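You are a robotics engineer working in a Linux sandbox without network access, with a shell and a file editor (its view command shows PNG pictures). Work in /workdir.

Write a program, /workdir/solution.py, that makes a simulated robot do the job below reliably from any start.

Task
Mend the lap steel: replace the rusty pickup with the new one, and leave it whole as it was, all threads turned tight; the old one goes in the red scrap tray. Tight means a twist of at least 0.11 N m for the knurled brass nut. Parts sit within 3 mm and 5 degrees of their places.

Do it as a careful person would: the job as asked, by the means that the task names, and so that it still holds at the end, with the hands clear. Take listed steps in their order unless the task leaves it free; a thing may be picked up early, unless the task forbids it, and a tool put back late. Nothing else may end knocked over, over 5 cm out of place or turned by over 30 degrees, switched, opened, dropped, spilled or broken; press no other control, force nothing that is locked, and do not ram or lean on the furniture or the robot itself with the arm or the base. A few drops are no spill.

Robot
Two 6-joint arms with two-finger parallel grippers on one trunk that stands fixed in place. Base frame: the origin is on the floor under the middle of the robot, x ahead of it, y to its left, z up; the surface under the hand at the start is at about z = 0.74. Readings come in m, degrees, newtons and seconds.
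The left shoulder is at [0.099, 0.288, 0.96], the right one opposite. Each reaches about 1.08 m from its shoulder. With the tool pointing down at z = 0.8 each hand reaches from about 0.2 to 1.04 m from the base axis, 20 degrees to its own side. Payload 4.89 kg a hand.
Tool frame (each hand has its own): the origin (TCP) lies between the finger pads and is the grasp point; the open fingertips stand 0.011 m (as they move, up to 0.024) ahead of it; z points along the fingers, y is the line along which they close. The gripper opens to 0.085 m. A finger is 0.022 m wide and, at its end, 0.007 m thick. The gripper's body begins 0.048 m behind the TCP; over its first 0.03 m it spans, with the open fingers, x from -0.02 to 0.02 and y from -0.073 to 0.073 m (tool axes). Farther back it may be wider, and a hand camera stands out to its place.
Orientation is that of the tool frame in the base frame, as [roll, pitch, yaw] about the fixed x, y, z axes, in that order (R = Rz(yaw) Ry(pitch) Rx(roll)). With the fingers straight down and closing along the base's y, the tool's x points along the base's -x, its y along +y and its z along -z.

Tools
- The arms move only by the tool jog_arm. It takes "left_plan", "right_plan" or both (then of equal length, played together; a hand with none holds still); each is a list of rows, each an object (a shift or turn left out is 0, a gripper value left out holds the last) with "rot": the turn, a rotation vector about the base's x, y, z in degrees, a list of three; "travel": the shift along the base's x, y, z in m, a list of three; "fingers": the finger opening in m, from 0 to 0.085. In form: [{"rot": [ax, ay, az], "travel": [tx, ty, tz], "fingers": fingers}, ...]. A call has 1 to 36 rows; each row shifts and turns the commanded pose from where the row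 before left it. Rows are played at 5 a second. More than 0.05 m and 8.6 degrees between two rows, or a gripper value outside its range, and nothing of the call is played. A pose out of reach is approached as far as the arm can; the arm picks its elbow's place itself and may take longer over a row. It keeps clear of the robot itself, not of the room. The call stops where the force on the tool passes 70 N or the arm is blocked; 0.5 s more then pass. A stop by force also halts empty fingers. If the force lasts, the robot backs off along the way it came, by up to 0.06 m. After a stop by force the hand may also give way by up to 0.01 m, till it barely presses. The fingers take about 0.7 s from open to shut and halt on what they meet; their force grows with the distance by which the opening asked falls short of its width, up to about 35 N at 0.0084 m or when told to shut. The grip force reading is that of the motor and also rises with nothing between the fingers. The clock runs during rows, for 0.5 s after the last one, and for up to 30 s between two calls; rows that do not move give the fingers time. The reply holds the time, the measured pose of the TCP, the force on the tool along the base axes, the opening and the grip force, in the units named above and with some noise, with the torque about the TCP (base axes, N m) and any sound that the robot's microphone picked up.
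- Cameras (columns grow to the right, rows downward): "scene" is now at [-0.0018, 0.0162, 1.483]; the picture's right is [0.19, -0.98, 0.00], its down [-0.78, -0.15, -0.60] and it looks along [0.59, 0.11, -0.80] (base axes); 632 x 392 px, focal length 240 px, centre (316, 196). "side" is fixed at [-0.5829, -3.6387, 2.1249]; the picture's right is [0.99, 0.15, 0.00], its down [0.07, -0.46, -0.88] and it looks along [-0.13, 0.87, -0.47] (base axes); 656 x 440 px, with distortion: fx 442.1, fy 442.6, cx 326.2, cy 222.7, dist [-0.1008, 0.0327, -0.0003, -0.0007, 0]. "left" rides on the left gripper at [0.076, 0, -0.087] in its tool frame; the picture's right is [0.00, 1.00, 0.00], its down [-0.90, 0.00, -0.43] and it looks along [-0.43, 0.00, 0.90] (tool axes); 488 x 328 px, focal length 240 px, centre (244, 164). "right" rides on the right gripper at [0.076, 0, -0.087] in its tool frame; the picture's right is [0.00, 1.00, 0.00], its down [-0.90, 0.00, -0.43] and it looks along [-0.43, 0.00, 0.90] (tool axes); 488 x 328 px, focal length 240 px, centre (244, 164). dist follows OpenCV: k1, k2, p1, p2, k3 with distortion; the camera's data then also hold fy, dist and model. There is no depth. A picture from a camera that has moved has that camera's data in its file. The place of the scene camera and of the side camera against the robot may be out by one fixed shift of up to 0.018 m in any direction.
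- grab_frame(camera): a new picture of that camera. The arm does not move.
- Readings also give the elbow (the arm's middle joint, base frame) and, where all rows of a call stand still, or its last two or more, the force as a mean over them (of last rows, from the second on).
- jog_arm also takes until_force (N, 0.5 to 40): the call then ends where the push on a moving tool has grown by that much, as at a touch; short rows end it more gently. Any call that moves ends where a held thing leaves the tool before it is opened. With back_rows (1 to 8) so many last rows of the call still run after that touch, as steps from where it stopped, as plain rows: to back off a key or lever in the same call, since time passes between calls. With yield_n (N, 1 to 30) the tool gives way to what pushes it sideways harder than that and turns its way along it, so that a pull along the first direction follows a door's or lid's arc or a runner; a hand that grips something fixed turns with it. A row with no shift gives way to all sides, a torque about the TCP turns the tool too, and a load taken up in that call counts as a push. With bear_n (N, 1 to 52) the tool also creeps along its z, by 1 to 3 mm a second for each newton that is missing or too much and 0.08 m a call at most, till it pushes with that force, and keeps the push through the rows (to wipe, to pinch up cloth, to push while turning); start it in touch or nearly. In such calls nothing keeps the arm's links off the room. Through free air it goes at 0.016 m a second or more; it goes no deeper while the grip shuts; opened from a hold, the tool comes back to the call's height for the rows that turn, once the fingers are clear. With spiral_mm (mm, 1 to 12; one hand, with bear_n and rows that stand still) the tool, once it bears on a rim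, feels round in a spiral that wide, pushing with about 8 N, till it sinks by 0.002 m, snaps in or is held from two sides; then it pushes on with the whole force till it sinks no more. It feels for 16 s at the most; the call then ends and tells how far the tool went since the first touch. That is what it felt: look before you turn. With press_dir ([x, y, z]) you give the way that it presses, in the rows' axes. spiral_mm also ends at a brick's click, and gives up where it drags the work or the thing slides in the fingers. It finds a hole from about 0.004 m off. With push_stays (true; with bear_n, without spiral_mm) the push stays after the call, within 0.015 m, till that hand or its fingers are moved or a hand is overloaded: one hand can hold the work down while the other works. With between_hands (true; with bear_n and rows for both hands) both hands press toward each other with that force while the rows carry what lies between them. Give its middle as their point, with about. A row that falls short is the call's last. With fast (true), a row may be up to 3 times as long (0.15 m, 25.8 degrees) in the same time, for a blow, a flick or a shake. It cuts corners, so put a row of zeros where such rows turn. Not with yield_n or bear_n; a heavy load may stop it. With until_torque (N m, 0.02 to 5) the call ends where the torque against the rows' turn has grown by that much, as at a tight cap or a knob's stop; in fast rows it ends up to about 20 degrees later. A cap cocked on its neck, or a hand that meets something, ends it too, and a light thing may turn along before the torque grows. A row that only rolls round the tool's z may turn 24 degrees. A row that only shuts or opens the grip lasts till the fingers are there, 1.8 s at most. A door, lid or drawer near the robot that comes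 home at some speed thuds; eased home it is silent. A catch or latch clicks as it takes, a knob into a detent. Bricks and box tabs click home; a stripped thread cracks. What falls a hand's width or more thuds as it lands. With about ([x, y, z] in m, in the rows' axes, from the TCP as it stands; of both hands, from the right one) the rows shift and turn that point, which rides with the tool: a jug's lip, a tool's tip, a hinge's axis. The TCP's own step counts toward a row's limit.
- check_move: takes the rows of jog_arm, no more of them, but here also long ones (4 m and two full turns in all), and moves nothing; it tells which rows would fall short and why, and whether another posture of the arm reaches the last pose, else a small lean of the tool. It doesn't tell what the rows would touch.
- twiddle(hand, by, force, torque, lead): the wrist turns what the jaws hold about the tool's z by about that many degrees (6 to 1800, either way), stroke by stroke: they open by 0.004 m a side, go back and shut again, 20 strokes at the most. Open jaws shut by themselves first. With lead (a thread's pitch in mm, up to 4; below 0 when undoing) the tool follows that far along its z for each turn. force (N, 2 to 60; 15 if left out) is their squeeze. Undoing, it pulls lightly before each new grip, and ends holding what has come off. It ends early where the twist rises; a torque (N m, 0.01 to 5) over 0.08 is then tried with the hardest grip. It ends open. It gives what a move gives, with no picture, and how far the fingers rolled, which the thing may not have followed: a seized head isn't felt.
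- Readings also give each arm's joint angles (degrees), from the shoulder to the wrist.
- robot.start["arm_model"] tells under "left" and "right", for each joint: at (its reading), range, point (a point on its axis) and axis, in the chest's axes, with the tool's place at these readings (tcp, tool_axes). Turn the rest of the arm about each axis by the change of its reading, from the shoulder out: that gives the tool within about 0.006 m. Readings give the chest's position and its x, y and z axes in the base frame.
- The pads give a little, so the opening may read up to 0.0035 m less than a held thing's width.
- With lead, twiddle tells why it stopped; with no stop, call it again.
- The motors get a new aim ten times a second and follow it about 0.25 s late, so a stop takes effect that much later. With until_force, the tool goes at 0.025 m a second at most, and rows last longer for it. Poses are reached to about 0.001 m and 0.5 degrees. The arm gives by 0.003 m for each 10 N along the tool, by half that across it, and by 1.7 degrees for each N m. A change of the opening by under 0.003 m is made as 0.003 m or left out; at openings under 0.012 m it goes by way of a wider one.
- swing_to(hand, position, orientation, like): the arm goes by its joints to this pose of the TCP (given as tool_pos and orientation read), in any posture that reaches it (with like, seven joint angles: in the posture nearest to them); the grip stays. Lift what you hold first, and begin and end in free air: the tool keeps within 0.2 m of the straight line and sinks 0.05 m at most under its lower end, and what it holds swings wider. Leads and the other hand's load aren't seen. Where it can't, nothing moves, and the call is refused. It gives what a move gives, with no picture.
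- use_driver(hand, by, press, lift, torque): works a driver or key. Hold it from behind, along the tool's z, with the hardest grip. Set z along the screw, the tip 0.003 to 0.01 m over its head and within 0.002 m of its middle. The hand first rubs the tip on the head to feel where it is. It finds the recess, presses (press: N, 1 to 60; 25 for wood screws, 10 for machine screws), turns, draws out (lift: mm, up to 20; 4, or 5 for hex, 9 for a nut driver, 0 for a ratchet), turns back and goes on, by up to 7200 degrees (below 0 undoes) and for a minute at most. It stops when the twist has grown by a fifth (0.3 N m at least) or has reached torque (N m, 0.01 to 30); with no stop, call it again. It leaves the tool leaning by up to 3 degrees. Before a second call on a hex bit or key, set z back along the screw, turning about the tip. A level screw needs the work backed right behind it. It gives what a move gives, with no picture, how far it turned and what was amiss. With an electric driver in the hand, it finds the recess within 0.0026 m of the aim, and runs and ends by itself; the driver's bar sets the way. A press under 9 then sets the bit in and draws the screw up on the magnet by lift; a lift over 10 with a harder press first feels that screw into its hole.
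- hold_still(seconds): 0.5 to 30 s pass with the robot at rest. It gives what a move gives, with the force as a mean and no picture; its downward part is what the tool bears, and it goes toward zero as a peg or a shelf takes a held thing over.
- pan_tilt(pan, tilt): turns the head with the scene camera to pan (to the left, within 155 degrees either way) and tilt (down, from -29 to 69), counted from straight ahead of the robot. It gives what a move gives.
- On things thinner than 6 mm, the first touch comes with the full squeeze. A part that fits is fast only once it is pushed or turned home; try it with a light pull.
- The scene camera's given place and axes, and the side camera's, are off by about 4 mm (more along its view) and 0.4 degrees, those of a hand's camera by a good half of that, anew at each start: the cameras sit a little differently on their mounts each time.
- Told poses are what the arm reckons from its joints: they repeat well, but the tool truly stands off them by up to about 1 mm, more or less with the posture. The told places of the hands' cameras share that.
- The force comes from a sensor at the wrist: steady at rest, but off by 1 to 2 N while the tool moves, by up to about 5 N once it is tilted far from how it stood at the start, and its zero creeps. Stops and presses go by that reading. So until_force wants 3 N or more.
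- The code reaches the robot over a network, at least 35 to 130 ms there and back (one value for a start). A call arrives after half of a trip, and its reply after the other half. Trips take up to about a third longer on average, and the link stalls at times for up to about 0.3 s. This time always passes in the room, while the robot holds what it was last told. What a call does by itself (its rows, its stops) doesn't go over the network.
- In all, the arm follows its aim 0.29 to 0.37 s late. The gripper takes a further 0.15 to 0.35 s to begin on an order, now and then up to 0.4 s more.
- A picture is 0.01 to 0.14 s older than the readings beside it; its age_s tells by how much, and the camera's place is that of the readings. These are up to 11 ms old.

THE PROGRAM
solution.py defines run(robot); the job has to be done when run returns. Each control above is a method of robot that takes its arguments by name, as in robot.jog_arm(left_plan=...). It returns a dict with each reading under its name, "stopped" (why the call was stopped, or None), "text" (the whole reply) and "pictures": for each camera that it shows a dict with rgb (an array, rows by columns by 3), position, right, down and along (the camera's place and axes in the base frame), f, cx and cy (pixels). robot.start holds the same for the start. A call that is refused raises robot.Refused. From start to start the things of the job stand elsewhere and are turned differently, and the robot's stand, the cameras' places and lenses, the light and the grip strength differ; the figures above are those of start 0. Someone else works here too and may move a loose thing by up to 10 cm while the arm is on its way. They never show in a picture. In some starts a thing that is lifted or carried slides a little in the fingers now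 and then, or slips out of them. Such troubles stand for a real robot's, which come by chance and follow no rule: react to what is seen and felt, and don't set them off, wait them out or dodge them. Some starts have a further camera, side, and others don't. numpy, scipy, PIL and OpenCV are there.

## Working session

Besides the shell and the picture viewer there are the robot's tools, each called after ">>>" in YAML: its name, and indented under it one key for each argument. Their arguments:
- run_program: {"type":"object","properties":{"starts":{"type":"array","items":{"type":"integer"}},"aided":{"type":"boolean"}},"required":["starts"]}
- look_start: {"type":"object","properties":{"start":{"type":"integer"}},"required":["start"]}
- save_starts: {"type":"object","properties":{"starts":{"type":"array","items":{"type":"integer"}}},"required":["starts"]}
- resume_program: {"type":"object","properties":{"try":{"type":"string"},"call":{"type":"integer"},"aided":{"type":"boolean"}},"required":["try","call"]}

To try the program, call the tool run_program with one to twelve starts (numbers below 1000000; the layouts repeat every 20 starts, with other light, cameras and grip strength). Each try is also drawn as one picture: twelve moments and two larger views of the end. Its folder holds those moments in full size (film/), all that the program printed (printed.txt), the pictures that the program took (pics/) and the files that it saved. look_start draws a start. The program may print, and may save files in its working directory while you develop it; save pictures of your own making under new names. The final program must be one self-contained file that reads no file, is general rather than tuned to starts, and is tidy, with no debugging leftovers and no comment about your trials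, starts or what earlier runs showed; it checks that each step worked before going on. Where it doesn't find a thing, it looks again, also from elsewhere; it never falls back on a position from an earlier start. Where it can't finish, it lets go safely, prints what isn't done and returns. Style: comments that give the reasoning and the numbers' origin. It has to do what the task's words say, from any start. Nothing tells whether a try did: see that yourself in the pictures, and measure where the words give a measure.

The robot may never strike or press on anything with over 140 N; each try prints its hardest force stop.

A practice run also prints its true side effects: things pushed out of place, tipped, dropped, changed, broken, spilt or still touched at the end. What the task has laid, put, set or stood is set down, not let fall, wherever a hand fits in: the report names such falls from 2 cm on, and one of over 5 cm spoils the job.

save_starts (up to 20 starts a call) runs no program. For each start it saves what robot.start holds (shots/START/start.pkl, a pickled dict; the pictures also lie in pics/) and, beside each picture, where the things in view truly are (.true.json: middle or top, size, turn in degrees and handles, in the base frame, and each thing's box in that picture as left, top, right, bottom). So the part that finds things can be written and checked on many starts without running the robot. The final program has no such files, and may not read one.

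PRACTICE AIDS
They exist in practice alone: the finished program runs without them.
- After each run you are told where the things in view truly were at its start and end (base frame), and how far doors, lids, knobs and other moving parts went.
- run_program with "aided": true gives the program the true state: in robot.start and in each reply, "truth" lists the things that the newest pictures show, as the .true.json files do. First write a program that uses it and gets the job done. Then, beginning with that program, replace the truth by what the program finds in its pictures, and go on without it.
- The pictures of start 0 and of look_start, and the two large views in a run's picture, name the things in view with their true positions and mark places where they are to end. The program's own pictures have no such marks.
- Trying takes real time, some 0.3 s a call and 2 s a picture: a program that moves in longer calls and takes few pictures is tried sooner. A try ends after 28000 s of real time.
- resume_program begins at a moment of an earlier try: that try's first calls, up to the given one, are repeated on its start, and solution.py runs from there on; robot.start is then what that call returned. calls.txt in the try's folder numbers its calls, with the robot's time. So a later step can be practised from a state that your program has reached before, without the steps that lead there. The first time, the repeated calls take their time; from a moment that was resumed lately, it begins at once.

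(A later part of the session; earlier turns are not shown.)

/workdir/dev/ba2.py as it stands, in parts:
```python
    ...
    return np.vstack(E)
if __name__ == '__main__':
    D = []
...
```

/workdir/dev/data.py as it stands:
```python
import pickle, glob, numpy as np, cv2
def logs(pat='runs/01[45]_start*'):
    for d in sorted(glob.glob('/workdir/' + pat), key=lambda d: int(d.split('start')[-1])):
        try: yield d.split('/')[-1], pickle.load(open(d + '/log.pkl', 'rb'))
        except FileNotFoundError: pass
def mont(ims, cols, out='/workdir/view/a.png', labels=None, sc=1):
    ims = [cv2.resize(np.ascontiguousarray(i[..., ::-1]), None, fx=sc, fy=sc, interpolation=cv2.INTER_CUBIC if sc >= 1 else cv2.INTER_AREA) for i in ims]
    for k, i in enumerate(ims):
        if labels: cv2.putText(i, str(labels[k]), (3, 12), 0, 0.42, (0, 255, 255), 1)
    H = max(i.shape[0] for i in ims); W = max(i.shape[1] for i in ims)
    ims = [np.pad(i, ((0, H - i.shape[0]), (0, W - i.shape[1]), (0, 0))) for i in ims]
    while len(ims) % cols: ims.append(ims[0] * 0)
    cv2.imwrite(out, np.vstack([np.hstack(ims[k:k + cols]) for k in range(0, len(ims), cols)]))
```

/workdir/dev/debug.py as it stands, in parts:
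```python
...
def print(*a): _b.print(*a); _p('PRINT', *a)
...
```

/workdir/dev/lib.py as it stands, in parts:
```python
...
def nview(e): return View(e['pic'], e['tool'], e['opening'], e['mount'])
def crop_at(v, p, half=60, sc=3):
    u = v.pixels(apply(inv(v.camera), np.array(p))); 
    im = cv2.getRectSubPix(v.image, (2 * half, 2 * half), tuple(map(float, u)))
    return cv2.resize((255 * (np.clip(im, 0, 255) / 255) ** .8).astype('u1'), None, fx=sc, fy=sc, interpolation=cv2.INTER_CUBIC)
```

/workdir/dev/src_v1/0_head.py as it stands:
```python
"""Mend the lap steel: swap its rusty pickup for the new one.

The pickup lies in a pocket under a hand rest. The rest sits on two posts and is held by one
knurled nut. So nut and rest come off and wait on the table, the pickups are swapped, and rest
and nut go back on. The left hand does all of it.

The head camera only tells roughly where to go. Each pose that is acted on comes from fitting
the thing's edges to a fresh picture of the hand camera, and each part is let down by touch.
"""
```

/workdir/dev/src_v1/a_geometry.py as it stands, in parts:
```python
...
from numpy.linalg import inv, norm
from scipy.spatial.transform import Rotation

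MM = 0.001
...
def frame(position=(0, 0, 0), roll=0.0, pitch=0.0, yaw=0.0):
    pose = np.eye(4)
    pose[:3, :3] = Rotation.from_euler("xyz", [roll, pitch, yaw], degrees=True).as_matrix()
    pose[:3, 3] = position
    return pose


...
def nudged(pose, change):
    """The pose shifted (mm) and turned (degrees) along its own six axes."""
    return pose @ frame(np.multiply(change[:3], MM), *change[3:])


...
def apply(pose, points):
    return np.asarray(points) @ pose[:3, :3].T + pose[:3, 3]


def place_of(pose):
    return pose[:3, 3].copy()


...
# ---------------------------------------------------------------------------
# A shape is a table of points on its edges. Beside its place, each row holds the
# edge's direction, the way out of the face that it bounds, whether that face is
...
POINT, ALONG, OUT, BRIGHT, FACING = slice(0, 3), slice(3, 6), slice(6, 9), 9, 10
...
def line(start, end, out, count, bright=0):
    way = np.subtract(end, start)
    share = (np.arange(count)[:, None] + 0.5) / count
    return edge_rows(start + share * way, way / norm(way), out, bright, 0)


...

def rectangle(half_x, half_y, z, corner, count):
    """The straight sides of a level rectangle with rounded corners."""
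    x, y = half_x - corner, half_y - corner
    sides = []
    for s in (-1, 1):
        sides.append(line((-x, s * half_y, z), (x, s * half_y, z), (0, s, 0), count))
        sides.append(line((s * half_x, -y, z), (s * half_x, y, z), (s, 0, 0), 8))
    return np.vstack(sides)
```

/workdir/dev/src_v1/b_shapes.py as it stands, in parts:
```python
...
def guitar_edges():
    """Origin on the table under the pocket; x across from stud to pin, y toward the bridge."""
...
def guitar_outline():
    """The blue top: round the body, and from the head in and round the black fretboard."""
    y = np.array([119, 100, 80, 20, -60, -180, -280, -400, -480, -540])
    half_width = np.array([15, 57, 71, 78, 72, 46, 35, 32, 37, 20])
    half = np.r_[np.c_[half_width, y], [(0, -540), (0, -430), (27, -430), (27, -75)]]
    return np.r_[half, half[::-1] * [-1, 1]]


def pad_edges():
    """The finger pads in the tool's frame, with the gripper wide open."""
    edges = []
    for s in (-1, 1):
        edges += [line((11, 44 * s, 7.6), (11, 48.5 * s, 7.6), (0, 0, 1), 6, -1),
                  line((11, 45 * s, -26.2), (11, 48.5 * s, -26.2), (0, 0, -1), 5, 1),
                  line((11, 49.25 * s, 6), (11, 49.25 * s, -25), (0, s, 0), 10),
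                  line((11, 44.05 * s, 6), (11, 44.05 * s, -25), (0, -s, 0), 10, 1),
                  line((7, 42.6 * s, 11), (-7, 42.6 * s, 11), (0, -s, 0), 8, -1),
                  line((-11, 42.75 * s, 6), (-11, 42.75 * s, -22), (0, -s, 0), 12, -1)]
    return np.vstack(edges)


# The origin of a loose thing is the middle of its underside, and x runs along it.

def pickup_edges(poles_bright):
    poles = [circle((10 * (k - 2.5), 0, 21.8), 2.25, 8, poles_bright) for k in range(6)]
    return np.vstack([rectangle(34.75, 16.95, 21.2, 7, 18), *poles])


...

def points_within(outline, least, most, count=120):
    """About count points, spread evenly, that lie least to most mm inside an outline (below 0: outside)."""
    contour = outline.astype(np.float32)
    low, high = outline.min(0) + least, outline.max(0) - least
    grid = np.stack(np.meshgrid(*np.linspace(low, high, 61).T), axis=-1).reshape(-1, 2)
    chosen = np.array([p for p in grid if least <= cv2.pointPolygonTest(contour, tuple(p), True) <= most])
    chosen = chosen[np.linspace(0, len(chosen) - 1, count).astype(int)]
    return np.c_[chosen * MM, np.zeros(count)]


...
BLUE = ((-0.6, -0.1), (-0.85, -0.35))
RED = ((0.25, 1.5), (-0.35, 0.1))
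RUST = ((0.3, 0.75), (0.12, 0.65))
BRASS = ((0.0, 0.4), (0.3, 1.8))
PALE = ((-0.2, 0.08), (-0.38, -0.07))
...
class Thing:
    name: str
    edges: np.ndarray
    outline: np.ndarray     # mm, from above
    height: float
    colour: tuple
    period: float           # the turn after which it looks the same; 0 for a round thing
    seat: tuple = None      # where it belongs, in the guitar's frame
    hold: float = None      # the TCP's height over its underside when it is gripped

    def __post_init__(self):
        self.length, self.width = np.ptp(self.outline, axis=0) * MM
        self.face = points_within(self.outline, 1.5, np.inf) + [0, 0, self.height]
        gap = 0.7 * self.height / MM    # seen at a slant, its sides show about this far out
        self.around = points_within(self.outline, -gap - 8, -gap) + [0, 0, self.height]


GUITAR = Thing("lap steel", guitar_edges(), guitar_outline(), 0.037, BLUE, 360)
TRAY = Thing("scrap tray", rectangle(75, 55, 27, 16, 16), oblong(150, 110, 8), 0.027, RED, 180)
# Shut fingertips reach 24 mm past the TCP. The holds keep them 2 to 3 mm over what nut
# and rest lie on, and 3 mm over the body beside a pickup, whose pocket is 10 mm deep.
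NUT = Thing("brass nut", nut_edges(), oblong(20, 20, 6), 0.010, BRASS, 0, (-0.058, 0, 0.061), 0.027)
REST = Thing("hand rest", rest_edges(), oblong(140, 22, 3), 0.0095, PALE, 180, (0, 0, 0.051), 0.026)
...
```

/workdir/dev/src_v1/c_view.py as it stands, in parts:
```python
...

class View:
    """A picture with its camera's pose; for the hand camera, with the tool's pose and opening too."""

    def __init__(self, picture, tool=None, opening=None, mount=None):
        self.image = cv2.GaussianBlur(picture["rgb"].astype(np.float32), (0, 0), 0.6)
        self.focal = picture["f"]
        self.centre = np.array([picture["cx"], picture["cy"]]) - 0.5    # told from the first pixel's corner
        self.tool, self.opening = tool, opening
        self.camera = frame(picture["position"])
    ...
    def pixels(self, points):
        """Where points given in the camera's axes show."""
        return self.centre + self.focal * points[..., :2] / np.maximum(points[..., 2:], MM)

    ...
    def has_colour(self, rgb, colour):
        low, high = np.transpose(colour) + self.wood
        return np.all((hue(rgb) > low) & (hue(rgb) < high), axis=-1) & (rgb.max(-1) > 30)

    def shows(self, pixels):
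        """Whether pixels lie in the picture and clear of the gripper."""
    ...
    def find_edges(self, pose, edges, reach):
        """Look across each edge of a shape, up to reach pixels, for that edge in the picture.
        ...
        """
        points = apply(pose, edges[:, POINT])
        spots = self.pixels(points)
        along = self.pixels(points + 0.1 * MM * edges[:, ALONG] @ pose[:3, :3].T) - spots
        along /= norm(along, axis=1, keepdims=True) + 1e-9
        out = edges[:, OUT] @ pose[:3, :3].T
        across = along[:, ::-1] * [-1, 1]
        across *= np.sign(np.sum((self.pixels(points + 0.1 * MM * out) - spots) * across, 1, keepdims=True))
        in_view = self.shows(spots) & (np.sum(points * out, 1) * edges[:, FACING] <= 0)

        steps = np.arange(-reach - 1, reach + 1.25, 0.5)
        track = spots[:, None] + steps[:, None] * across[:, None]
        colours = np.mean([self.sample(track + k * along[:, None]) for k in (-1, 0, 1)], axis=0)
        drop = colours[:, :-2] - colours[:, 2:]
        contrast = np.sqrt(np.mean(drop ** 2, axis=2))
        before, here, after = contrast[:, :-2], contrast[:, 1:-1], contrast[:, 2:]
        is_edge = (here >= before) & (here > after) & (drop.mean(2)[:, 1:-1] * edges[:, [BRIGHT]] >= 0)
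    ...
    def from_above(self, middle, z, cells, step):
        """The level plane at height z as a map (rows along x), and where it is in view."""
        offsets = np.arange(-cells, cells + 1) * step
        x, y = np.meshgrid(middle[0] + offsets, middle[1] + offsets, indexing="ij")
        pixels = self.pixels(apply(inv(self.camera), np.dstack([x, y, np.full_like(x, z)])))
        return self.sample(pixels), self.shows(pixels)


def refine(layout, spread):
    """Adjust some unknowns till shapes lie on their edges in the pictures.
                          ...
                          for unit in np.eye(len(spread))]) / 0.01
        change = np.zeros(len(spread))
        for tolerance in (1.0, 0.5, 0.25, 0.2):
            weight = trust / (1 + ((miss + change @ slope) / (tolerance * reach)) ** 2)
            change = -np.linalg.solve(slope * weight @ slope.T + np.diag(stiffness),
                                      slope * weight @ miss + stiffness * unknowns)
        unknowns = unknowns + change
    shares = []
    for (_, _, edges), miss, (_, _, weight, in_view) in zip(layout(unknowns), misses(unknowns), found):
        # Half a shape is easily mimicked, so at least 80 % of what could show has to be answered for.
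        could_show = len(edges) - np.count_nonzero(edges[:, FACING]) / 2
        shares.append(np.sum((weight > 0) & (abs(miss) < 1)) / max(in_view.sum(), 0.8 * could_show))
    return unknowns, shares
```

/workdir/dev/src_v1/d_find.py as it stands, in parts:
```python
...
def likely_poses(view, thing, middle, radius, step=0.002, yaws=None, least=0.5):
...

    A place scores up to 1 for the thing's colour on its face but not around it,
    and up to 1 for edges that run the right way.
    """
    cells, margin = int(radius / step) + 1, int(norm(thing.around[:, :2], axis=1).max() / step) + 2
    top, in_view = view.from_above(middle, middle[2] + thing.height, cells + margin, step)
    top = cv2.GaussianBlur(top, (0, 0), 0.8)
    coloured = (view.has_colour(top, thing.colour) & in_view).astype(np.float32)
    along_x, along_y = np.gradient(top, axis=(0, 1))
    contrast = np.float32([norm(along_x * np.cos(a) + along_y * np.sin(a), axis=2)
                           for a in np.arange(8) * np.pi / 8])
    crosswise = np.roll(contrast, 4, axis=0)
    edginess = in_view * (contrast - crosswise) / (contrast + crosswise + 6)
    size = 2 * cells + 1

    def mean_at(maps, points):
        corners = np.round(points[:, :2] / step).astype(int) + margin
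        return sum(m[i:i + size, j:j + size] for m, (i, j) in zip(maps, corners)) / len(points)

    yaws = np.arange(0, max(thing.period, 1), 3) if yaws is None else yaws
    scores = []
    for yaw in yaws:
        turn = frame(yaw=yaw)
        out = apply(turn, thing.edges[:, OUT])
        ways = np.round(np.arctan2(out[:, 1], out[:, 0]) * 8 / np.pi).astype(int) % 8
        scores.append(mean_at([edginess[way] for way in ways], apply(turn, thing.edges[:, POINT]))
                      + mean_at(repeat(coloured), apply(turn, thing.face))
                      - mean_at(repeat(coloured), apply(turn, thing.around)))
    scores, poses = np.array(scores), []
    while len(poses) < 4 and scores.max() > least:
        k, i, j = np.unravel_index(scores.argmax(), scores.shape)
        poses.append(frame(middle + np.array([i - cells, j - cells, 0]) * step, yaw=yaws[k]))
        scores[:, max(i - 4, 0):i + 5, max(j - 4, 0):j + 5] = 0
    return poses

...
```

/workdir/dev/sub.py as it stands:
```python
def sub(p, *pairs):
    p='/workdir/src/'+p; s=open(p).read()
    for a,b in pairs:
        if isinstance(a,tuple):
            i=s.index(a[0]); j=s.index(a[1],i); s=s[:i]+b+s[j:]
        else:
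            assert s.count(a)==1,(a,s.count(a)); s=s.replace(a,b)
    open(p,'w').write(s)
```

View /workdir/view/a.png

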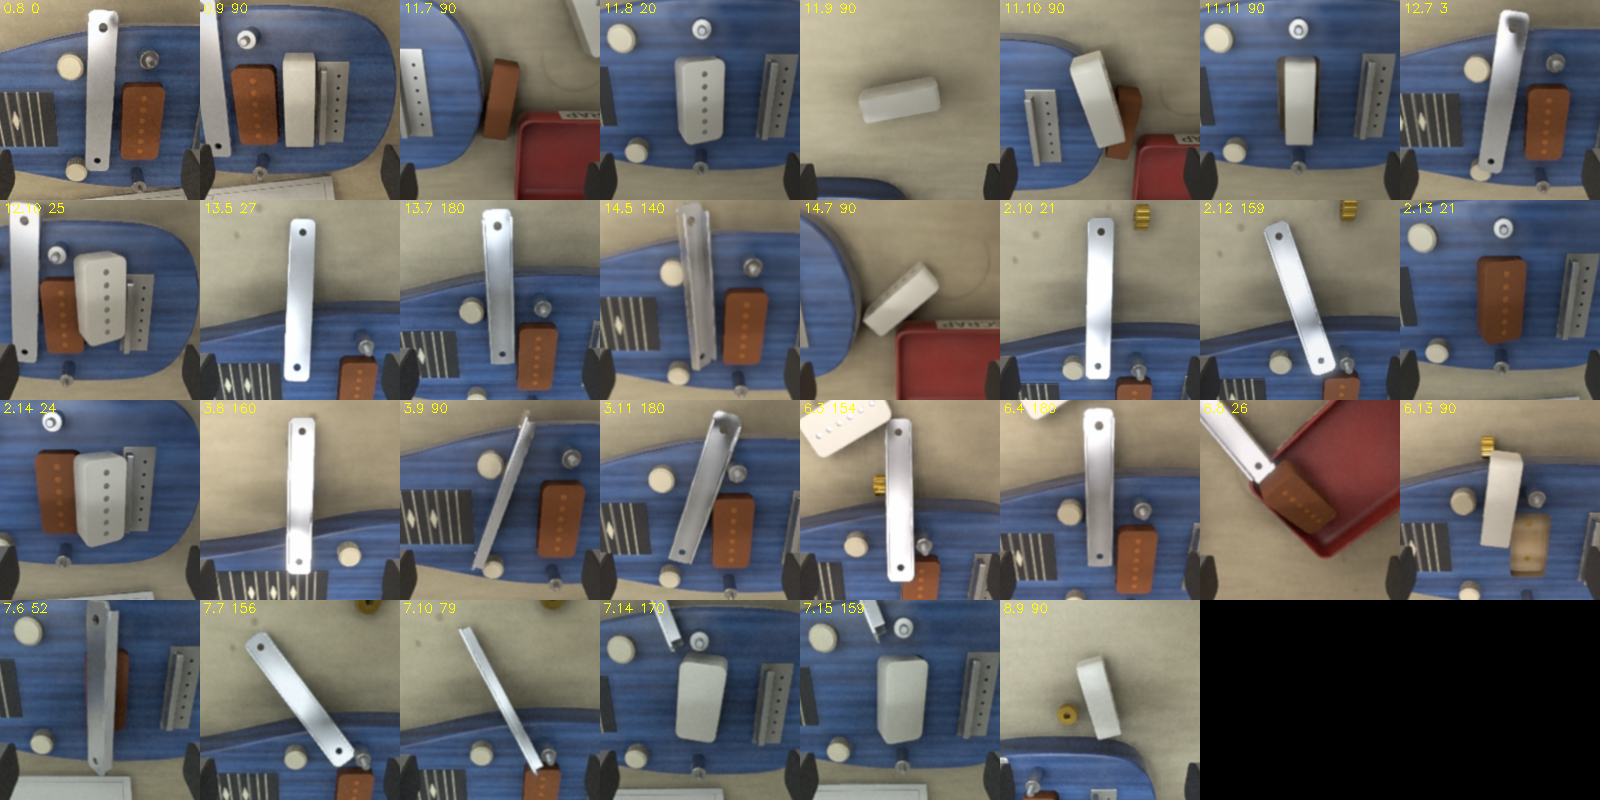

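```bash
cd /workdir && cat > dev/v.py <<'E'
import sys; sys.path.insert(0,'/workdir/dev')
from lib import *
s=pickle.load(open('shots/2/start.pkl','rb'))
for h in ('left','right'):
    m=s['arm_model'][h]
    print({k:v for k,v in m.items() if k!='joints'})
    for j in m.get('joints',[]): print(j)
ims=[];lab=[]
for k in range(20):
    s=pickle.load(open(f'shots/{k}/start.pkl','rb')); v=View(s['pictures']['scene'])
    top,ok=v.from_above((0.6,0),0.74,125,0.008); im=(np.clip(top,0,255)*ok[...,None]).astype('u1')[::-1,::-1][55:195].copy()
    for y in (-0.5,0,0.5,0.75): cv2.line(im,(int(125-y/0.008),130),(int(125-y/0.008),140),(255,0,0))
    ims.append(im); lab.append(k)
mont(ims,5,labels=lab)
E
python dev/v.py
```

```text
{'at': [-4.99, -1.56, 0.0, 112.0, 110.42, 89.98, -4.94], 'range': [[-170.0, 170.0], [-95.0, 112.0], [0.0, 0.0], [2.0, 164.0], [-66.0, 273.0], [-170.0, 170.0], [-175.0, 175.0]], 'point': [[0.06, 0.42, 0.0], [0.072, 0.2825, 0.0], [0.072, 0.2825, 0.0], [0.0491, 0.412, 0.4248], [0.415, 0.444, 0.2879], [0.4261, 0.3175, 0.2879], [0.5257, 0.3261, 0.1879]], 'axis': [[0.0, 0.0, -1.0], [-0.087, 0.9962, 0.0], [0.0, 0.0, 0.0], [-0.087, 0.9962, 0.0], [0.087, -0.9962, 0.0], [0.9962, 0.087, -0.0004], [0.0003, 0.0005, 1.0]], 'slides': [False, False, False, False, False, False, False], 'tcp': [0.5256, 0.3261, 0.0458], 'tool_axes': [[-1.0, -0.0009, 0.0003], [-0.0009, 1.0, -0.0005], [-0.0003, -0.0005, -1.0]]}
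{'at': [13.33, 5.73, 0.0, 100.45, 106.18, 90.0, 13.3], 'range': [[-170.0, 170.0], [-95.0, 112.0], [0.0, 0.0], [2.0, 164.0], [-66.0, 273.0], [-170.0, 170.0], [-175.0, 175.0]], 'point': [[0.06, -0.42, 0.0], [0.0282, -0.2857, 0.0], [0.0282, -0.2857, 0.0], [0.0997, -0.4034, 0.4229], [0.466, -0.3166, 0.3137], [0.4367, -0.1931, 0.3137], [0.5341, -0.17, 0.2137]], 'axis': [[0.0, 0.0, 1.0], [-0.2305, 0.9731, 0.0], [0.0, 0.0, 0.0], [-0.2305, 0.9731, 0.0], [0.2305, -0.9731, 0.0], [-0.9731, -0.2305, -0.0001], [0.0001, 0.0001, -1.0]], 'slides': [False, False, False, False, False, False, False], 'tcp': [0.5341, -0.17, 0.0716], 'tool_axes': [[-1.0, -0.0004, -0.0001], [-0.0004, 1.0, 0.0001], [0.0001, 0.0001, -1.0]]}
```

View /workdir/view/a.png

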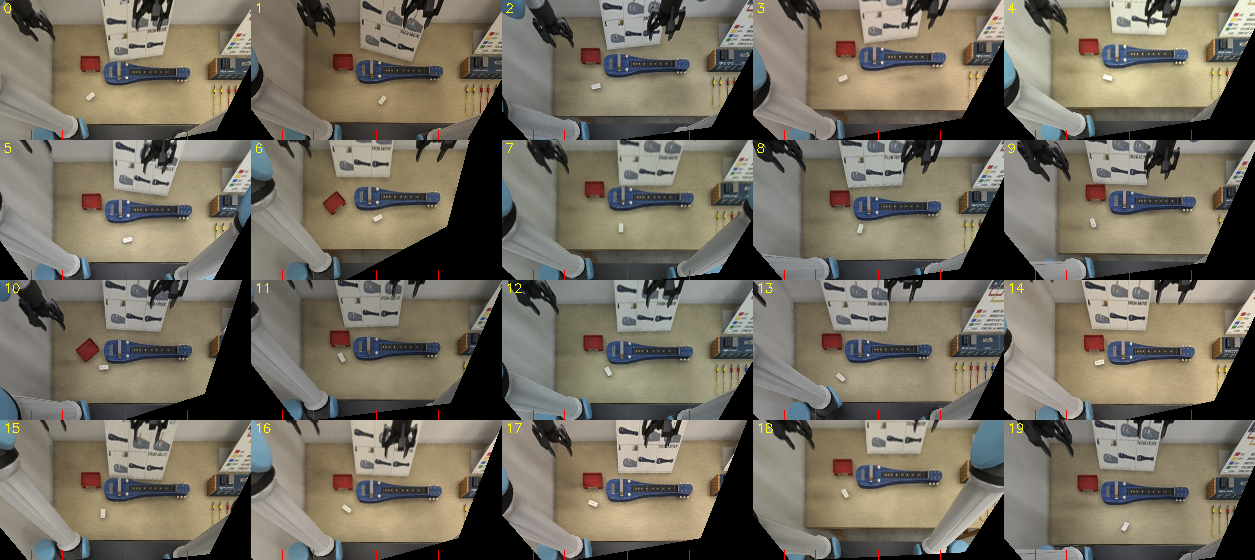

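```bash
cd /workdir && cat > dev/e1.py <<'E'
from sub import sub
sub('a_geometry.py',
(('# A shape is a table of points', 'def rectangle('), '''# A shape is a table of points on its edges. Beside its place, each row holds the edge's
# direction, the way out of the face that it bounds, whether that face is the brighter side (1),
# the darker (-1) or either (0), and the normals of the two faces that meet in it. An edge
# counts where just one of them is turned to the camera; a mark on a face has only that one.
POINT, ALONG, OUT, FACE, OTHER_FACE = (slice(k, k + 3) for k in range(0, 15, 3))
BRIGHT = 15
UP, DOWN = np.array([0, 0, 1]), np.array([0, 0, -1])


def edge_rows(points_mm, along, out, bright, face, other_face):
    rows = np.zeros((len(points_mm), 16))
    rows[:, POINT], rows[:, ALONG], rows[:, OUT] = points_mm * MM, along, out
    rows[:, BRIGHT], rows[:, FACE], rows[:, OTHER_FACE] = bright, face, other_face
    return rows


def line(start, end, out, count, bright=0, face=UP, other_face=0):
    way = np.subtract(end, start)
    share = (np.arange(count)[:, None] + 0.5) / count
    return edge_rows(start + share * way, way / norm(way), out, bright, face, other_face)


def circle(middle, radius, count, bright=0, face=UP, rim=False):
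    angle = (np.arange(count) + 0.5) * 2 * np.pi / count
    out = np.c_[np.cos(angle), np.sin(angle), np.zeros(count)]
    return edge_rows(middle + radius * out, np.cross(UP, out), out, bright, face, out * rim)


def facing(edges, eye):
    """Which edges can show from an eye (or from each of many), given in the shape's own axes."""
    face, other = ((eye @ edges[:, which].T - np.sum(edges[:, POINT] * edges[:, which], axis=1))
                   / norm(eye, axis=-1, keepdims=True) for which in (FACE, OTHER_FACE))
    return (face * other <= 0) & (np.maximum(face, other) > 0) & (abs(face - other) > 0.2)  # not when grazed


def oblong(length, width, radius, middle=(0, 0)):
    """An outline with rounded corners."""
    angle = (np.arange(16) + 0.5) * np.pi / 8
    out = np.c_[np.cos(angle), np.sin(angle)] / np.cos(angle[0])
    return middle + radius * out + np.sign(out) * (length / 2 - radius, width / 2 - radius)


def prism(outline, height):
    """All that can bound an upright prism in a picture, from any side; the origin is its middle."""
    corners, half = np.c_[outline, np.zeros(len(outline))], UP * height / 2
    ways = np.roll(corners, -1, axis=0) - corners
    outs = np.cross(ways, UP) / norm(ways, axis=1, keepdims=True)
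    edges = []
    for corner, way, out, out_before in zip(corners, ways, outs, np.roll(outs, 1, axis=0)):
        edges.append(line(corner - half, corner + half, out, 4, 0, out, out_before))
        edges += [line(corner + s * half, corner + way + s * half, out, int(norm(way) / 6) + 1, 0, s * UP, out)
                  for s in (-1, 1)]
    return np.vstack(edges)


'''))
sub('b_shapes.py',
('''        edges += [line((11, 44 * s, 7.6), (11, 48.5 * s, 7.6), (0, 0, 1), 6, -1),''','''        edges += [line((11, 44 * s, 7.6), (11, 48.5 * s, 7.6), (0, 0, 1), 6, -1),'''),
('''(0, -s, 0), 12, -1)]
    return np.vstack(edges)''','''(0, -s, 0), 12, -1)]
    edges = np.vstack(edges)
    edges[:, FACE] = (1, 0, 0)      # the camera's side
    return edges'''),
(('def pickup_edges','def points_within'),'''def poles(z, bright=0):
    return np.vstack([circle((10 * (k - 2.5), 0, z), 2.25, 8, bright) for k in range(6)])


def pickup_edges(poles_bright):
    return np.vstack([rectangle(34.75, 16.95, 21.2, 7, 18), poles(21.8, poles_bright)])


def rest_holes(z, face=UP):
    return np.vstack([circle((57.85 * s, 0, z), 3.1, 20, face=face) for s in (-1, 1)])


def rest_edges():
    return np.vstack([rectangle(69.45, 10.9, 9.25, 5, 30), rest_holes(9.35)])


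def rest_marks():
    """It is a channel: from below, its holes lie deep between two flanges."""
    flanges = [line((-62, 9 * s, -4.7), (62, 9 * s, -4.7), (0, -s, 0), 12, face=DOWN) for s in (-1, 1)]
    return np.vstack([rest_holes(4.6)[::2], rest_holes(3, DOWN)[::2], *flanges])


def nut_edges():
    """The far side of its top, the near side of its top and of its foot, and the hole."""
    return np.vstack([circle((0, 0, 9.5), 9.85, 40, rim=True), circle((0, 0, 10.5), 10.1, 20, 0, DOWN, rim=True),
                      circle((0, 0, 0), 9.8, 40, 0, DOWN, rim=True), circle((0, 0, 9.65), 3.35, 16, -1)])


def nut_marks():
    return np.vstack([circle(5 * face, 3.35, 12, -1, face) for face in (UP, DOWN)])


'''),
('''    hold: float = None      # the TCP's height over its underside when it is gripped
''','''    hold: float = None      # the TCP's height over its underside when it is gripped
    marks: np.ndarray = None    # what shows on its faces, about its very middle
    details: tuple = ()     # outlines within its own that stand higher or lower, each with its height
'''),
('''        self.around = points_within(self.outline, -gap - 8, -gap) + [0, 0, self.height]
''','''        self.around = points_within(self.outline, -gap - 8, -gap) + [0, 0, self.height]
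        if self.marks is not None:
            self.shell = np.vstack([prism(self.outline, self.height / MM), self.marks])
'''),
(('GUITAR = Thing','PADS ='),'''GUITAR = Thing("lap steel", guitar_edges(), guitar_outline(), 0.037, BLUE, 360, details=(
    (oblong(56, 360, 1, (0, -253)), 0.038), (oblong(71, 35, 7), 0.026),             # fretboard, pocket
    (oblong(76, 27, 1, (0, 62.5)), 0.039), (oblong(70, 8, 1, (0, 56)), 0.048),      # bridge: plate and bar
    *((oblong(20, 20, 10, (50 * s, -58)), 0.047) for s in (-1, 1)),                 # knobs
    *((oblong(12, 12, 6, (58 * s, 0)), 0.061) for s in (-1, 1))))                   # posts
TRAY = Thing("scrap tray", rectangle(75, 55, 27, 16, 16), oblong(150, 110, 14), 0.027, RED, 180,
             details=((oblong(140, 100, 10), 0.004),))
# Shut fingertips reach 24 mm past the TCP. The holds keep them 2 to 3 mm over what nut
# and rest lie on, and 3 mm over the body beside a pickup, whose pocket is 10 mm deep.
NUT = Thing("brass nut", nut_edges(), oblong(20, 20, 10), 0.010, BRASS, 0, (-0.058, 0, 0.061), 0.027, nut_marks())
REST = Thing("hand rest", rest_edges(), oblong(140, 22, 5), 0.0095, PALE, 180, (0, 0, 0.051), 0.026, rest_marks())
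OLD = Thing("rusty pickup", pickup_edges(1), oblong(70, 34, 7), 0.0215, RUST, 180, (0, 0, 0.026), 0.036, poles(11)[::2])
NEW = Thing("new pickup", pickup_edges(-1), oblong(70, 34, 7), 0.0215, PALE, 180, (0, 0, 0.026), 0.036, poles(11)[::2])
'''))
sub('c_view.py',
('self.shows(spots) & (np.sum(points * out, 1) * edges[:, FACING] <= 0)','self.shows(spots) & facing(edges, place_of(inv(pose)))'),
('for (_, _, edges), miss,','for (_, pose, edges), miss,'),
('len(edges) - np.count_nonzero(edges[:, FACING]) / 2','max(facing(edges, place_of(inv(pose))).sum(), 1)'),
('class View:','''def edginess(image):
    """For eight directions, how clearly each pixel lies on an edge across that direction (up to 1)."""
    down_rows, down_columns = np.gradient(image, axis=(0, 1))
    contrast = np.float32([norm(down_rows * np.cos(a) + down_columns * np.sin(a), axis=2)
                           for a in np.arange(8) * np.pi / 8])
    crosswise = np.roll(contrast, 4, axis=0)
    return (contrast - crosswise) / (contrast + crosswise + 6)


def direction_of(down_rows, down_columns):
    return np.round(np.arctan2(down_columns, down_rows) * 8 / np.pi).astype(int) % 8


class View:'''))
sub('d_find.py',
(('    along_x, along_y = np.gradient','    size = 2 * cells'),'    edges = in_view * edginess(top)\n'),
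(('        ways = np.round(np.arctan2','                      + mean_at(repeat'),'''        ways = direction_of(out[:, 0], out[:, 1])
        scores.append(mean_at([edges[way] for way in ways], apply(turn, thing.edges[:, POINT]))
'''))
E
cd dev && python e1.py && cd .. && cat > src/d_tumbled.py <<'E'
# ---------------------------------------------------------------------------
# Parts that have tumbled
# ---------------------------------------------------------------------------

class Relief:
    """How high the table and the known things on it stand, on a grid of 1 mm."""
    CORNER, SIZE = np.array([0, -0.7]), np.array([1100, 1500])      # all that the hand can reach

    def __init__(self, table, places):
        self.table = table
        self.heights = np.full(self.SIZE, table, np.float32)
        for thing, pose in sorted(places.items(), key=lambda item: item[1][2, 3]):
            for outline, height in ((thing.outline, thing.height), *thing.details):
                cells = self.cells(apply(pose, np.c_[outline * MM, np.zeros(len(outline))]))
                cv2.fillPoly(self.heights, [cells[:, ::-1].copy()], pose[2, 3] + height)

    def cells(self, points):
        return np.clip(np.round((points[..., :2] - self.CORNER) / MM), 0, self.SIZE - 1).astype(np.int32)

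    def under(self, points):
        cells = self.cells(points)
        return self.heights[cells[..., 0], cells[..., 1]]


class Evidence:
    """What one picture says for a part, laid out so that thousands of poses can be rated at once."""

    def __init__(self, view, part):
        self.view, self.part = view, part
        rows, columns = np.indices(view.image.shape[:2])
        in_view = view.shows(np.dstack([columns, rows]))
        self.coloured = in_view & view.has_colour(view.image, part.colour)
        self.edges = in_view * edginess(view.image)

    def cells(self, points):
        u, v = np.moveaxis(np.round(self.view.pixels(points)).astype(int), -1, 0)
        return np.clip(v, 0, self.coloured.shape[0] - 1), np.clip(u, 0, self.coloured.shape[1] - 1)

    def is_coloured(self, points):
        return self.coloured[self.cells(apply(inv(self.view.camera), points))]

    def rate(self, turns, middles, slack):
        shell = self.part.shell
        turns = self.view.camera[:3, :3].T @ turns
        middles = apply(inv(self.view.camera), middles)
        pose, row = np.nonzero(facing(shell, -np.einsum("nij,ni->nj", turns, middles)))
        points = (turns @ shell[:, POINT].T)[pose, :, row] + middles[pose]
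        across = np.cross(points, (turns @ shell[:, ALONG].T)[pose, :, row])
        edges = grey_dilation(self.edges, (1, 2 * slack + 1, 2 * slack + 1))
        found = edges[(direction_of(across[:, 1], across[:, 0]), *self.cells(points))]
        return np.bincount(pose, found) / np.bincount(pose)


def search(views, part, relief):
    random = np.random.default_rng(0)
    evidence = [Evidence(view, part) for view in views]
    middle = np.mean([place_of(view.tool) for view in views], axis=0)
    spots = random.uniform(middle - 0.18, middle + 0.18, (300000, 3))
    spots[:, 2] = relief.under(spots) + part.height / 2 + random.uniform(0, 0.04, len(spots))
    votes = sum(each.is_coloured(spots) for each in evidence)
    spots = spots[votes >= 2]
    if not len(spots): return None, 0
    spots = spots[random.choice(len(spots), 20000)]
    samples = np.c_[spots, random.uniform(-180, 180, len(spots)), random.normal(0, 12, len(spots)), random.uniform(-90, 90, len(spots))]
    body = 0.7 * part.shell[::5, POINT]
    for slack in (4, 3, 3, 2, 2, 1, 1, 1, 0, 0):
        turns = Rotation.from_euler("xyz", samples[:, 3:], degrees=True).as_matrix()
        points = body @ turns.transpose(0, 2, 1) + samples[:, None, :3]
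        rating = np.mean([each.rate(turns, samples[:, :3], slack) + 0.3 * each.is_coloured(points).mean(1) for each in evidence], axis=0)
        rating -= np.mean(points[..., 2] < relief.under(points), axis=1)
        best = samples[np.argsort(-rating)[:60]]
        step = (slack + 0.5) * MM
        noise = [step, step, step, *np.degrees(step / np.array([part.width / 3, part.length / 2, part.length / 2]))]
        samples = np.repeat(best, 50, axis=0)
        samples += random.normal(0, noise, samples.shape) * (random.random(samples.shape) < 0.5)
        samples[:, 3] += 180 * (random.random(len(samples)) < 0.2)
    return frame(best[0, :3], *best[0, 3:]), rating.max()


def fit_shell(views, part, guess):
    change, shares = refine(lambda x: [(view, inv(view.camera) @ nudged(guess, x), part.shell) for view in views], (3, 3, 3, 8, 4, 4))
    return nudged(guess, change), np.mean(shares)


E
sed -i 's/^from scipy.spatial.transform/from scipy.ndimage import grey_dilation\n&/' src/0_head.py
cat > dev/t_search.py <<'E'
import sys,time; sys.path.insert(0,'/workdir/dev')
from lib import *
from multiprocessing import Pool
cv2.setNumThreads(0)
D=pickle.load(open('/workdir/dev/drops.pkl','rb'))
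G={}
for e in D:
    if e['t']: G.setdefault(f"{e['run']}.{e['drop']}",{})[e['tag']]=e
TH={t.name:t for t in (GUITAR,TRAY,NUT,REST,OLD,NEW)}
def case(k):
    g=G[k]; e=g['survey']; part=TH[e['part']]
    places={TH[n]:p for n,p in e['places'].items() if n in ('lap steel','scrap tray')}
    for x in g.values():
      for t in x['truth']:
        p=TH.get(t['name'].replace('knurled ',''))
        if p and p.seat is not None and p is not part: places[p]=frame(np.array(t['centre'])-[0,0,p.height/2],yaw=t['yaw']+90)
    return [nview(g[t]) for t in ('survey','mid','side')],part,Relief(places[GUITAR][2,3],places),e['t']
def tl(p): return np.degrees(np.arccos(np.clip(p[2,2],-1,1)))
def one(k):
    views,part,relief,t=case(k); t0=time.time()
    p,r=search(views,part,relief)
    if p is None: return k,part.name,None
    a,qa=fit_shell(views,part,p); b,qb=fit_shell(views,part,nudged(a,(0,0,0,180)))
    return k,part.name,a,qa,qb,r,t,time.time()-t0
if __name__=='__main__':
    keys=sys.argv[1:] or [k for k in G if 'side' in G[k]]
    R=Pool(2).map(one,keys,1); pickle.dump(R,open('/workdir/dev/R.pkl','wb'))
    good=0
    for x in R:
        if x[2] is None: print(x); continue
        k,n,a,qa,qb,r,t,dt=x; err=(place_of(a)-t['centre'])*1000; dtl=tl(a)-t['tilt']
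        if n=='brass nut': dtl=min(abs(dtl),abs(180-tl(a)-t['tilt']))
        if norm(err)<2.5 and abs(dtl)<8 and qa>0.65 and len(keys)>10: good+=1; continue
        print(k,n,err.round(1),f'tilt {tl(a):.0f}/{t["tilt"]} q {qa:.2f} flip {qb:.2f} r {r:.2f}')
    print(good,len(R),np.mean([x[-1] for x in R if x[2] is not None]))
E
OMP_NUM_THREADS=1 OPENBLAS_NUM_THREADS=1 python dev/t_search.py
```

```text
multiprocessing.pool.RemoteTraceback: 
"""
Traceback (most recent call last):
  File "/workdir/dev/t_search.py", line 21, in one
    p,r=search(views,part,relief)
        ~~~~~~^^^^^^^^^^^^^^^^^^^
  File "/workdir/src/d_tumbled.py", line 69, in search
    rating = np.mean([each.rate(turns, samples[:, :3], slack) + 0.3 * each.is_coloured(points).mean(1) for each in evidence], axis=0)
                      ~~~~~~~~~^^^^^^^^^^^^^^^^^^^^^^^^^^^^^^
  File "/workdir/src/d_tumbled.py", line 49, in rate
    edges = grey_dilation(self.edges, (1, 2 * slack + 1, 2 * slack + 1))
            ^^^^^^^^^^^^^
NameError: name 'grey_dilation' is not defined
"""

The above exception was the direct cause of the following exception:

Traceback (most recent call last):
  File "/workdir/dev/t_search.py", line 27, in <module>
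    R=Pool(2).map(one,keys,1); pickle.dump(R,open('/workdir/dev/R.pkl','wb'))
NameError: name 'grey_dilation' is not defined
```

```bash
cd /workdir && sed -i 's/^from scipy.spatial.transform/from scipy.ndimage import grey_dilation\n&/' src/a_geometry.py && export OMP_NUM_THREADS=1 OPENBLAS_NUM_THREADS=1 && timeout 570 python dev/t_search.py 2>&1 | tail -70
```

```text
0.6 brass nut [ 1.2  0.2 -0.4] tilt 17/0 q 0.83 flip 0.85 r 0.76
11.6 rusty pickup [ 0.1  0.4 -1. ] tilt 178/0 q 1.00 flip 1.00 r 0.90
11.8 new pickup [-0.1 -0.1 -0.4] tilt 160/20 q 0.96 flip 0.97 r 1.02
12.9 new pickup [ 0.  -0.6 -0.8] tilt 178/0 q 0.95 flip 0.93 r 0.96
12.10 new pickup [-0.4  0.5 -1. ] tilt 156/25 q 1.00 flip 1.00 r 1.04
13.4 hand rest [ 0.8  1.1 -2.7] tilt 3/0 q 0.81 flip 0.64 r 0.82
13.8 new pickup [-0.5  0.2 -0.5] tilt 179/0 q 0.97 flip 0.95 r 0.98
14.4 hand rest [-0.1 -0.2 -2.6] tilt 0/0 q 0.95 flip 0.63 r 0.92
14.6 new pickup [-0.8 -0.2 -1.4] tilt 176/5 q 0.99 flip 0.94 r 0.97
14.7 new pickup [ 2.7  2.7 -0.6] tilt 104/90 q 0.89 flip 0.91 r 0.98
2.11 hand rest [ 0.   0.3 -3.4] tilt 175/180 q 0.73 flip 0.84 r 0.78
2.13 rusty pickup [ 0.2  0.2 -1.4] tilt 163/21 q 0.94 flip 0.97 r 0.89
2.14 new pickup [-0.   0.2 -0.4] tilt 157/24 q 1.00 flip 1.00 r 1.03
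3.8 hand rest [ 1.6 -0.1 -7. ] tilt 20/160 q 0.88 flip 0.73 r 0.92
3.9 hand rest [ 6.4 -0.5 -1.1] tilt 83/90 q 0.78 flip 0.77 r 0.78
3.12 new pickup [ 0.9  0.  -2.4] tilt 175/0 q 0.93 flip 0.92 r 0.96
3.13 new pickup [-0.4 -0.5 -1.2] tilt 179/0 q 0.96 flip 0.90 r 0.98
3.14 new pickup [-0.4  0.4 -0.9] tilt 179/0 q 0.98 flip 0.95 r 1.02
3.15 new pickup [-0.7  0.1 -1.3] tilt 180/0 q 1.00 flip 0.94 r 0.97
3.16 new pickup [-0.6 -0.5 -1.2] tilt 176/5 q 0.98 flip 0.96 r 1.04
3.17 new pickup [-0.7  0.2 -0.5] tilt 179/0 q 1.00 flip 0.96 r 1.07
6.2 brass nut [ 0.   1.7 -5.5] tilt 90/90 q 0.77 flip 0.76 r 0.75
6.3 hand rest [ 1.2  0.  -3.3] tilt 30/154 q 0.78 flip 0.79 r 0.90
6.6 rusty pickup [ 0.1  0.5 -0.5] tilt 174/9 q 0.94 flip 0.96 r 0.91
6.7 rusty pickup [-0.1 -0.3  0.1] tilt 175/6 q 0.96 flip 0.97 r 0.86
6.8 rusty pickup [ 0.6 -0.2 -0.5] tilt 151/26 q 0.68 flip 0.79 r 0.71
6.9 rusty pickup [-0.4  0.5 -0.7] tilt 179/0 q 0.97 flip 0.98 r 0.82
6.10 new pickup [ 0.4  0.3 -0.6] tilt 178/0 q 0.96 flip 0.94 r 0.95
6.11 new pickup [ 0.1  1.4 -0.4] tilt 173/0 q 0.88 flip 0.88 r 1.02
6.12 new pickup [-0.4  0.2 -0.2] tilt 179/0 q 1.00 flip 0.98 r 1.00
7.7 hand rest [ 0.9  0.7 -3.2] tilt 24/156 q 0.78 flip 0.72 r 0.85
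7.10 hand rest [ 2.5  3.  -0.1] tilt 99/79 q 0.80 flip 0.84 r 0.77
7.11 rusty pickup [-0.5  0.4 -1.1] tilt 177/0 q 0.98 flip 0.96 r 0.82
7.17 new pickup [-1.   0.5 -0.8] tilt 179/0 q 0.98 flip 0.94 r 0.97
8.6 new pickup [-0.6  0.8 -1. ] tilt 179/0 q 1.00 flip 0.96 r 1.06
8.7 new pickup [-0.5  0.8 -1. ] tilt 179/0 q 0.99 flip 0.94 r 0.96
8.8 new pickup [-1.2  0.5 -1.5] tilt 180/0 q 0.95 flip 0.93 r 0.98
78 115 2.2879513263702393
```

```bash
cd /workdir && cat > dev/v.py <<'E'
from t_search import *
R={x[0]:x for x in pickle.load(open('/workdir/dev/R.pkl','rb'))}
ims=[]
for k,t in (('14.4','side'),('2.11','side'),('3.9','side'),('7.10','side'),('0.7','side'),('7.6','side')):
    v=nview(G[k][t]); ims.append(crop_at(v,G[k][t]['t']['centre'],100,4)[270:530])
mont(ims,2)
E
cd dev; python v.py
```

```text
(no output)
```

View /workdir/view/a.png

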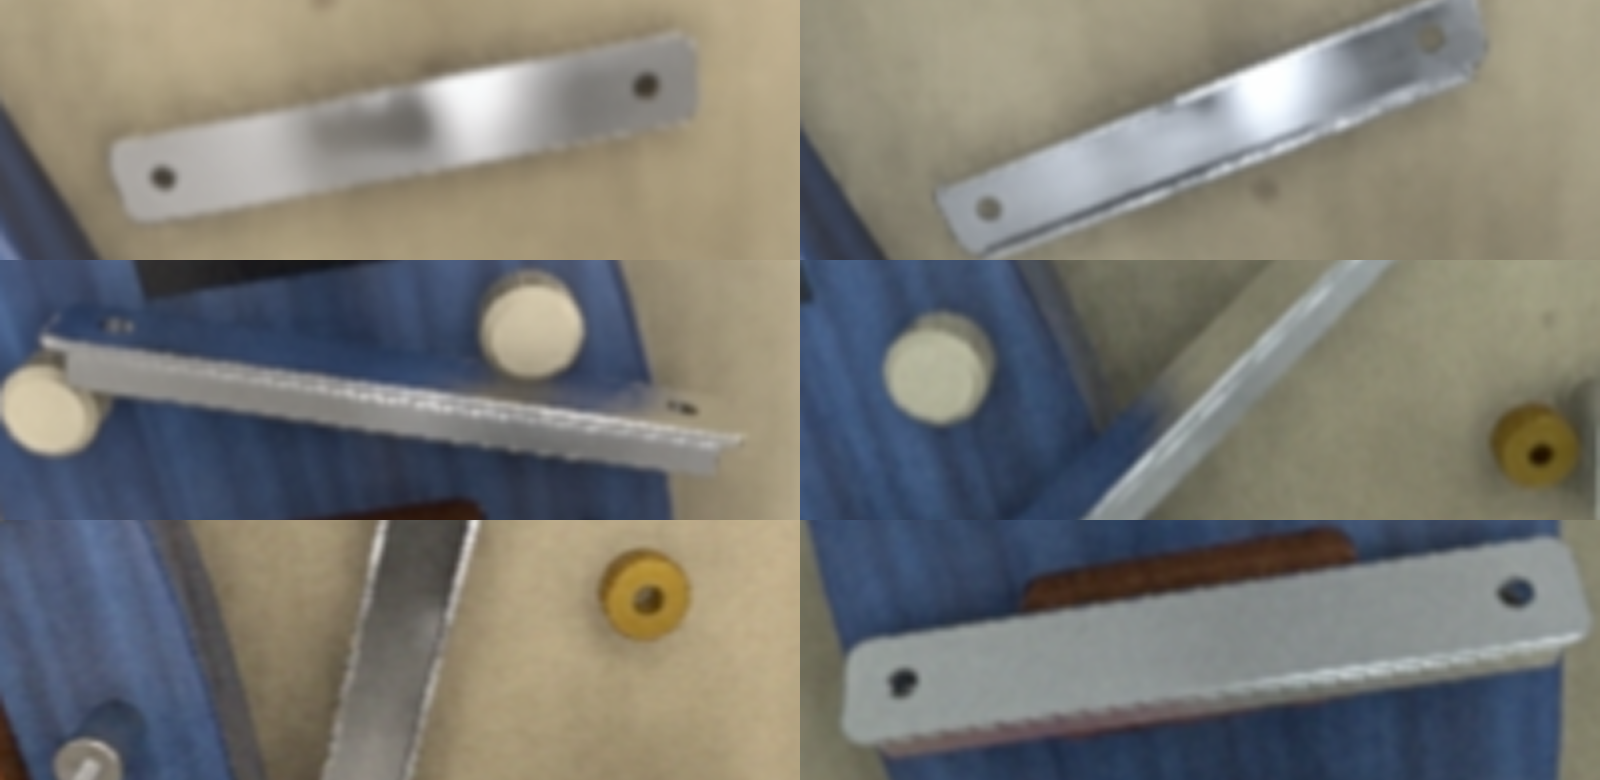

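```bash
cd /workdir/dev && cat > e1.py <<'E'
from sub import sub
sub('b_shapes.py',
(('def rest_marks','def nut_edges'),'''def rest_shell():
    """A 2 mm plate on two flanges. Its chrome mirrors what it lies on, so each face is listed with its own rim."""
    edges = [rectangle(69.45, 10.9, 4.5, 5, 16), rest_holes(4.6), rest_holes(2.75, DOWN)]
    for s in (-1, 1):
        side = (0, s, 0)
        edges.append(line((70 * s, -6, 2.75), (70 * s, 6, 2.75), (s, 0, 0), 8, face=DOWN))
        edges += [line((-64, y * s, -4.75), (64, y * s, -4.75), side, 12, face=DOWN) for y in (9, 11)]
        edges += [line((-64, 11 * s, z), (64, 11 * s, z), UP, 12, face=side) for z in (-4.75, 4.75)]
        edges += [line((x, 11 * s, -4), (x, 11 * s, 2), (1, 0, 0), 4, face=side) for x in (-65, 65)]
    return np.vstack(edges)


'''),
(('def nut_marks','def points_within'),'''def nut_shell():
    return np.vstack([prism(oblong(20, 20, 10), 10), *(circle(5 * face, 3.35, 12, -1, face) for face in (UP, DOWN))])


'''),
('def rest_holes','''def pickup_shell(poles_bright):
    return np.vstack([prism(oblong(70, 34, 7), 21.5), poles(11, poles_bright)])


def rest_holes'''),
('''    marks: np.ndarray = None    # what shows on its faces, about its very middle
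''','''    shell: np.ndarray = None    # its edges from all sides, about its very middle
'''),
('''        if self.marks is not None:
            self.shell = np.vstack([prism(self.outline, self.height / MM), self.marks])
''',''),
('nut_marks())','nut_shell())'),('rest_marks())','rest_shell())'),
('RUST, 180, (0, 0, 0.026), 0.036, poles(11)[::2])','RUST, 180, (0, 0, 0.026), 0.036, pickup_shell(1))'),
('poles(11)[::2])','pickup_shell(-1))'))
E
python e1.py; python - <<'E'
s=open('t_search.py').read()
s=s.replace("    return k,part.name,a,qa,qb,r,t,time.time()-t0","""    def net(p):
        tot=0
        for v in views:
            T=inv(v.camera)@p; sp,ac,w,iv=v.find_edges(T,part.shell,2); hit=(w>0)&(norm(sp-v.pixels(apply(T,part.shell[:,POINT])),axis=1)<1)
            tot+=hit.sum()-0.5*iv.sum()
        return tot
    na,nb=net(a),net(b)
    if nb>na: a,qa,na,nb=b,qb,nb,na
    return k,part.name,a,qa,na-nb,r,t,time.time()-t0""")
s=s.replace("and qa>0.65 and","and qa>0.65 and (qb>12 or 'nut' in n) and")
open('t_search.py','w').write(s)
E
export OMP_NUM_THREADS=1 OPENBLAS_NUM_THREADS=1 && timeout 570 python t_search.py 2>&1 | tail -70
```

```text
/workdir/src/d_tumbled.py:51: RuntimeWarning: invalid value encountered in divide
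  return np.bincount(pose, found) / np.bincount(pose)
/workdir/src/d_tumbled.py:51: RuntimeWarning: invalid value encountered in divide
  return np.bincount(pose, found) / np.bincount(pose)
0.6 brass nut [ 1.2  0.2 -0.4] tilt 17/0 q 0.83 flip 1.00 r 0.76
0.7 hand rest [-0.2 -0.9 -6. ] tilt 10/180 q 0.91 flip 9.00 r 0.85
0.9 new pickup [ 0.4 -0.1  0.4] tilt 90/90 q 1.00 flip 4.00 r 1.02
11.7 rusty pickup [ 0.3  0.7 -0.1] tilt 88/90 q 0.92 flip 9.00 r 0.78
11.10 new pickup [ 0.4 -0.2 -0.2] tilt 89/90 q 0.97 flip 10.00 r 1.00
11.11 new pickup [ 0.4 -0.3  0.4] tilt 90/90 q 0.93 flip 8.00 r 0.94
13.6 hand rest [-0.7  0.  -5.9] tilt 5/180 q 0.92 flip 5.00 r 0.81
14.7 new pickup [ 2.6  2.7 -0.5] tilt 76/90 q 0.91 flip 1.00 r 0.98
3.8 hand rest [-0.8  0.3 -0.6] tilt 160/160 q 0.85 flip 9.00 r 0.96
3.9 hand rest [ 1.3  1.7 -2.3] tilt 98/90 q 0.90 flip 10.00 r 0.94
6.2 brass nut [ 0.   1.7 -5.5] tilt 90/90 q 0.77 flip 1.00 r 0.75
7.9 hand rest [-0.6  1.  -0.4] tilt 177/180 q 0.85 flip 9.00 r 0.75
103 115 2.3096465401027513
```

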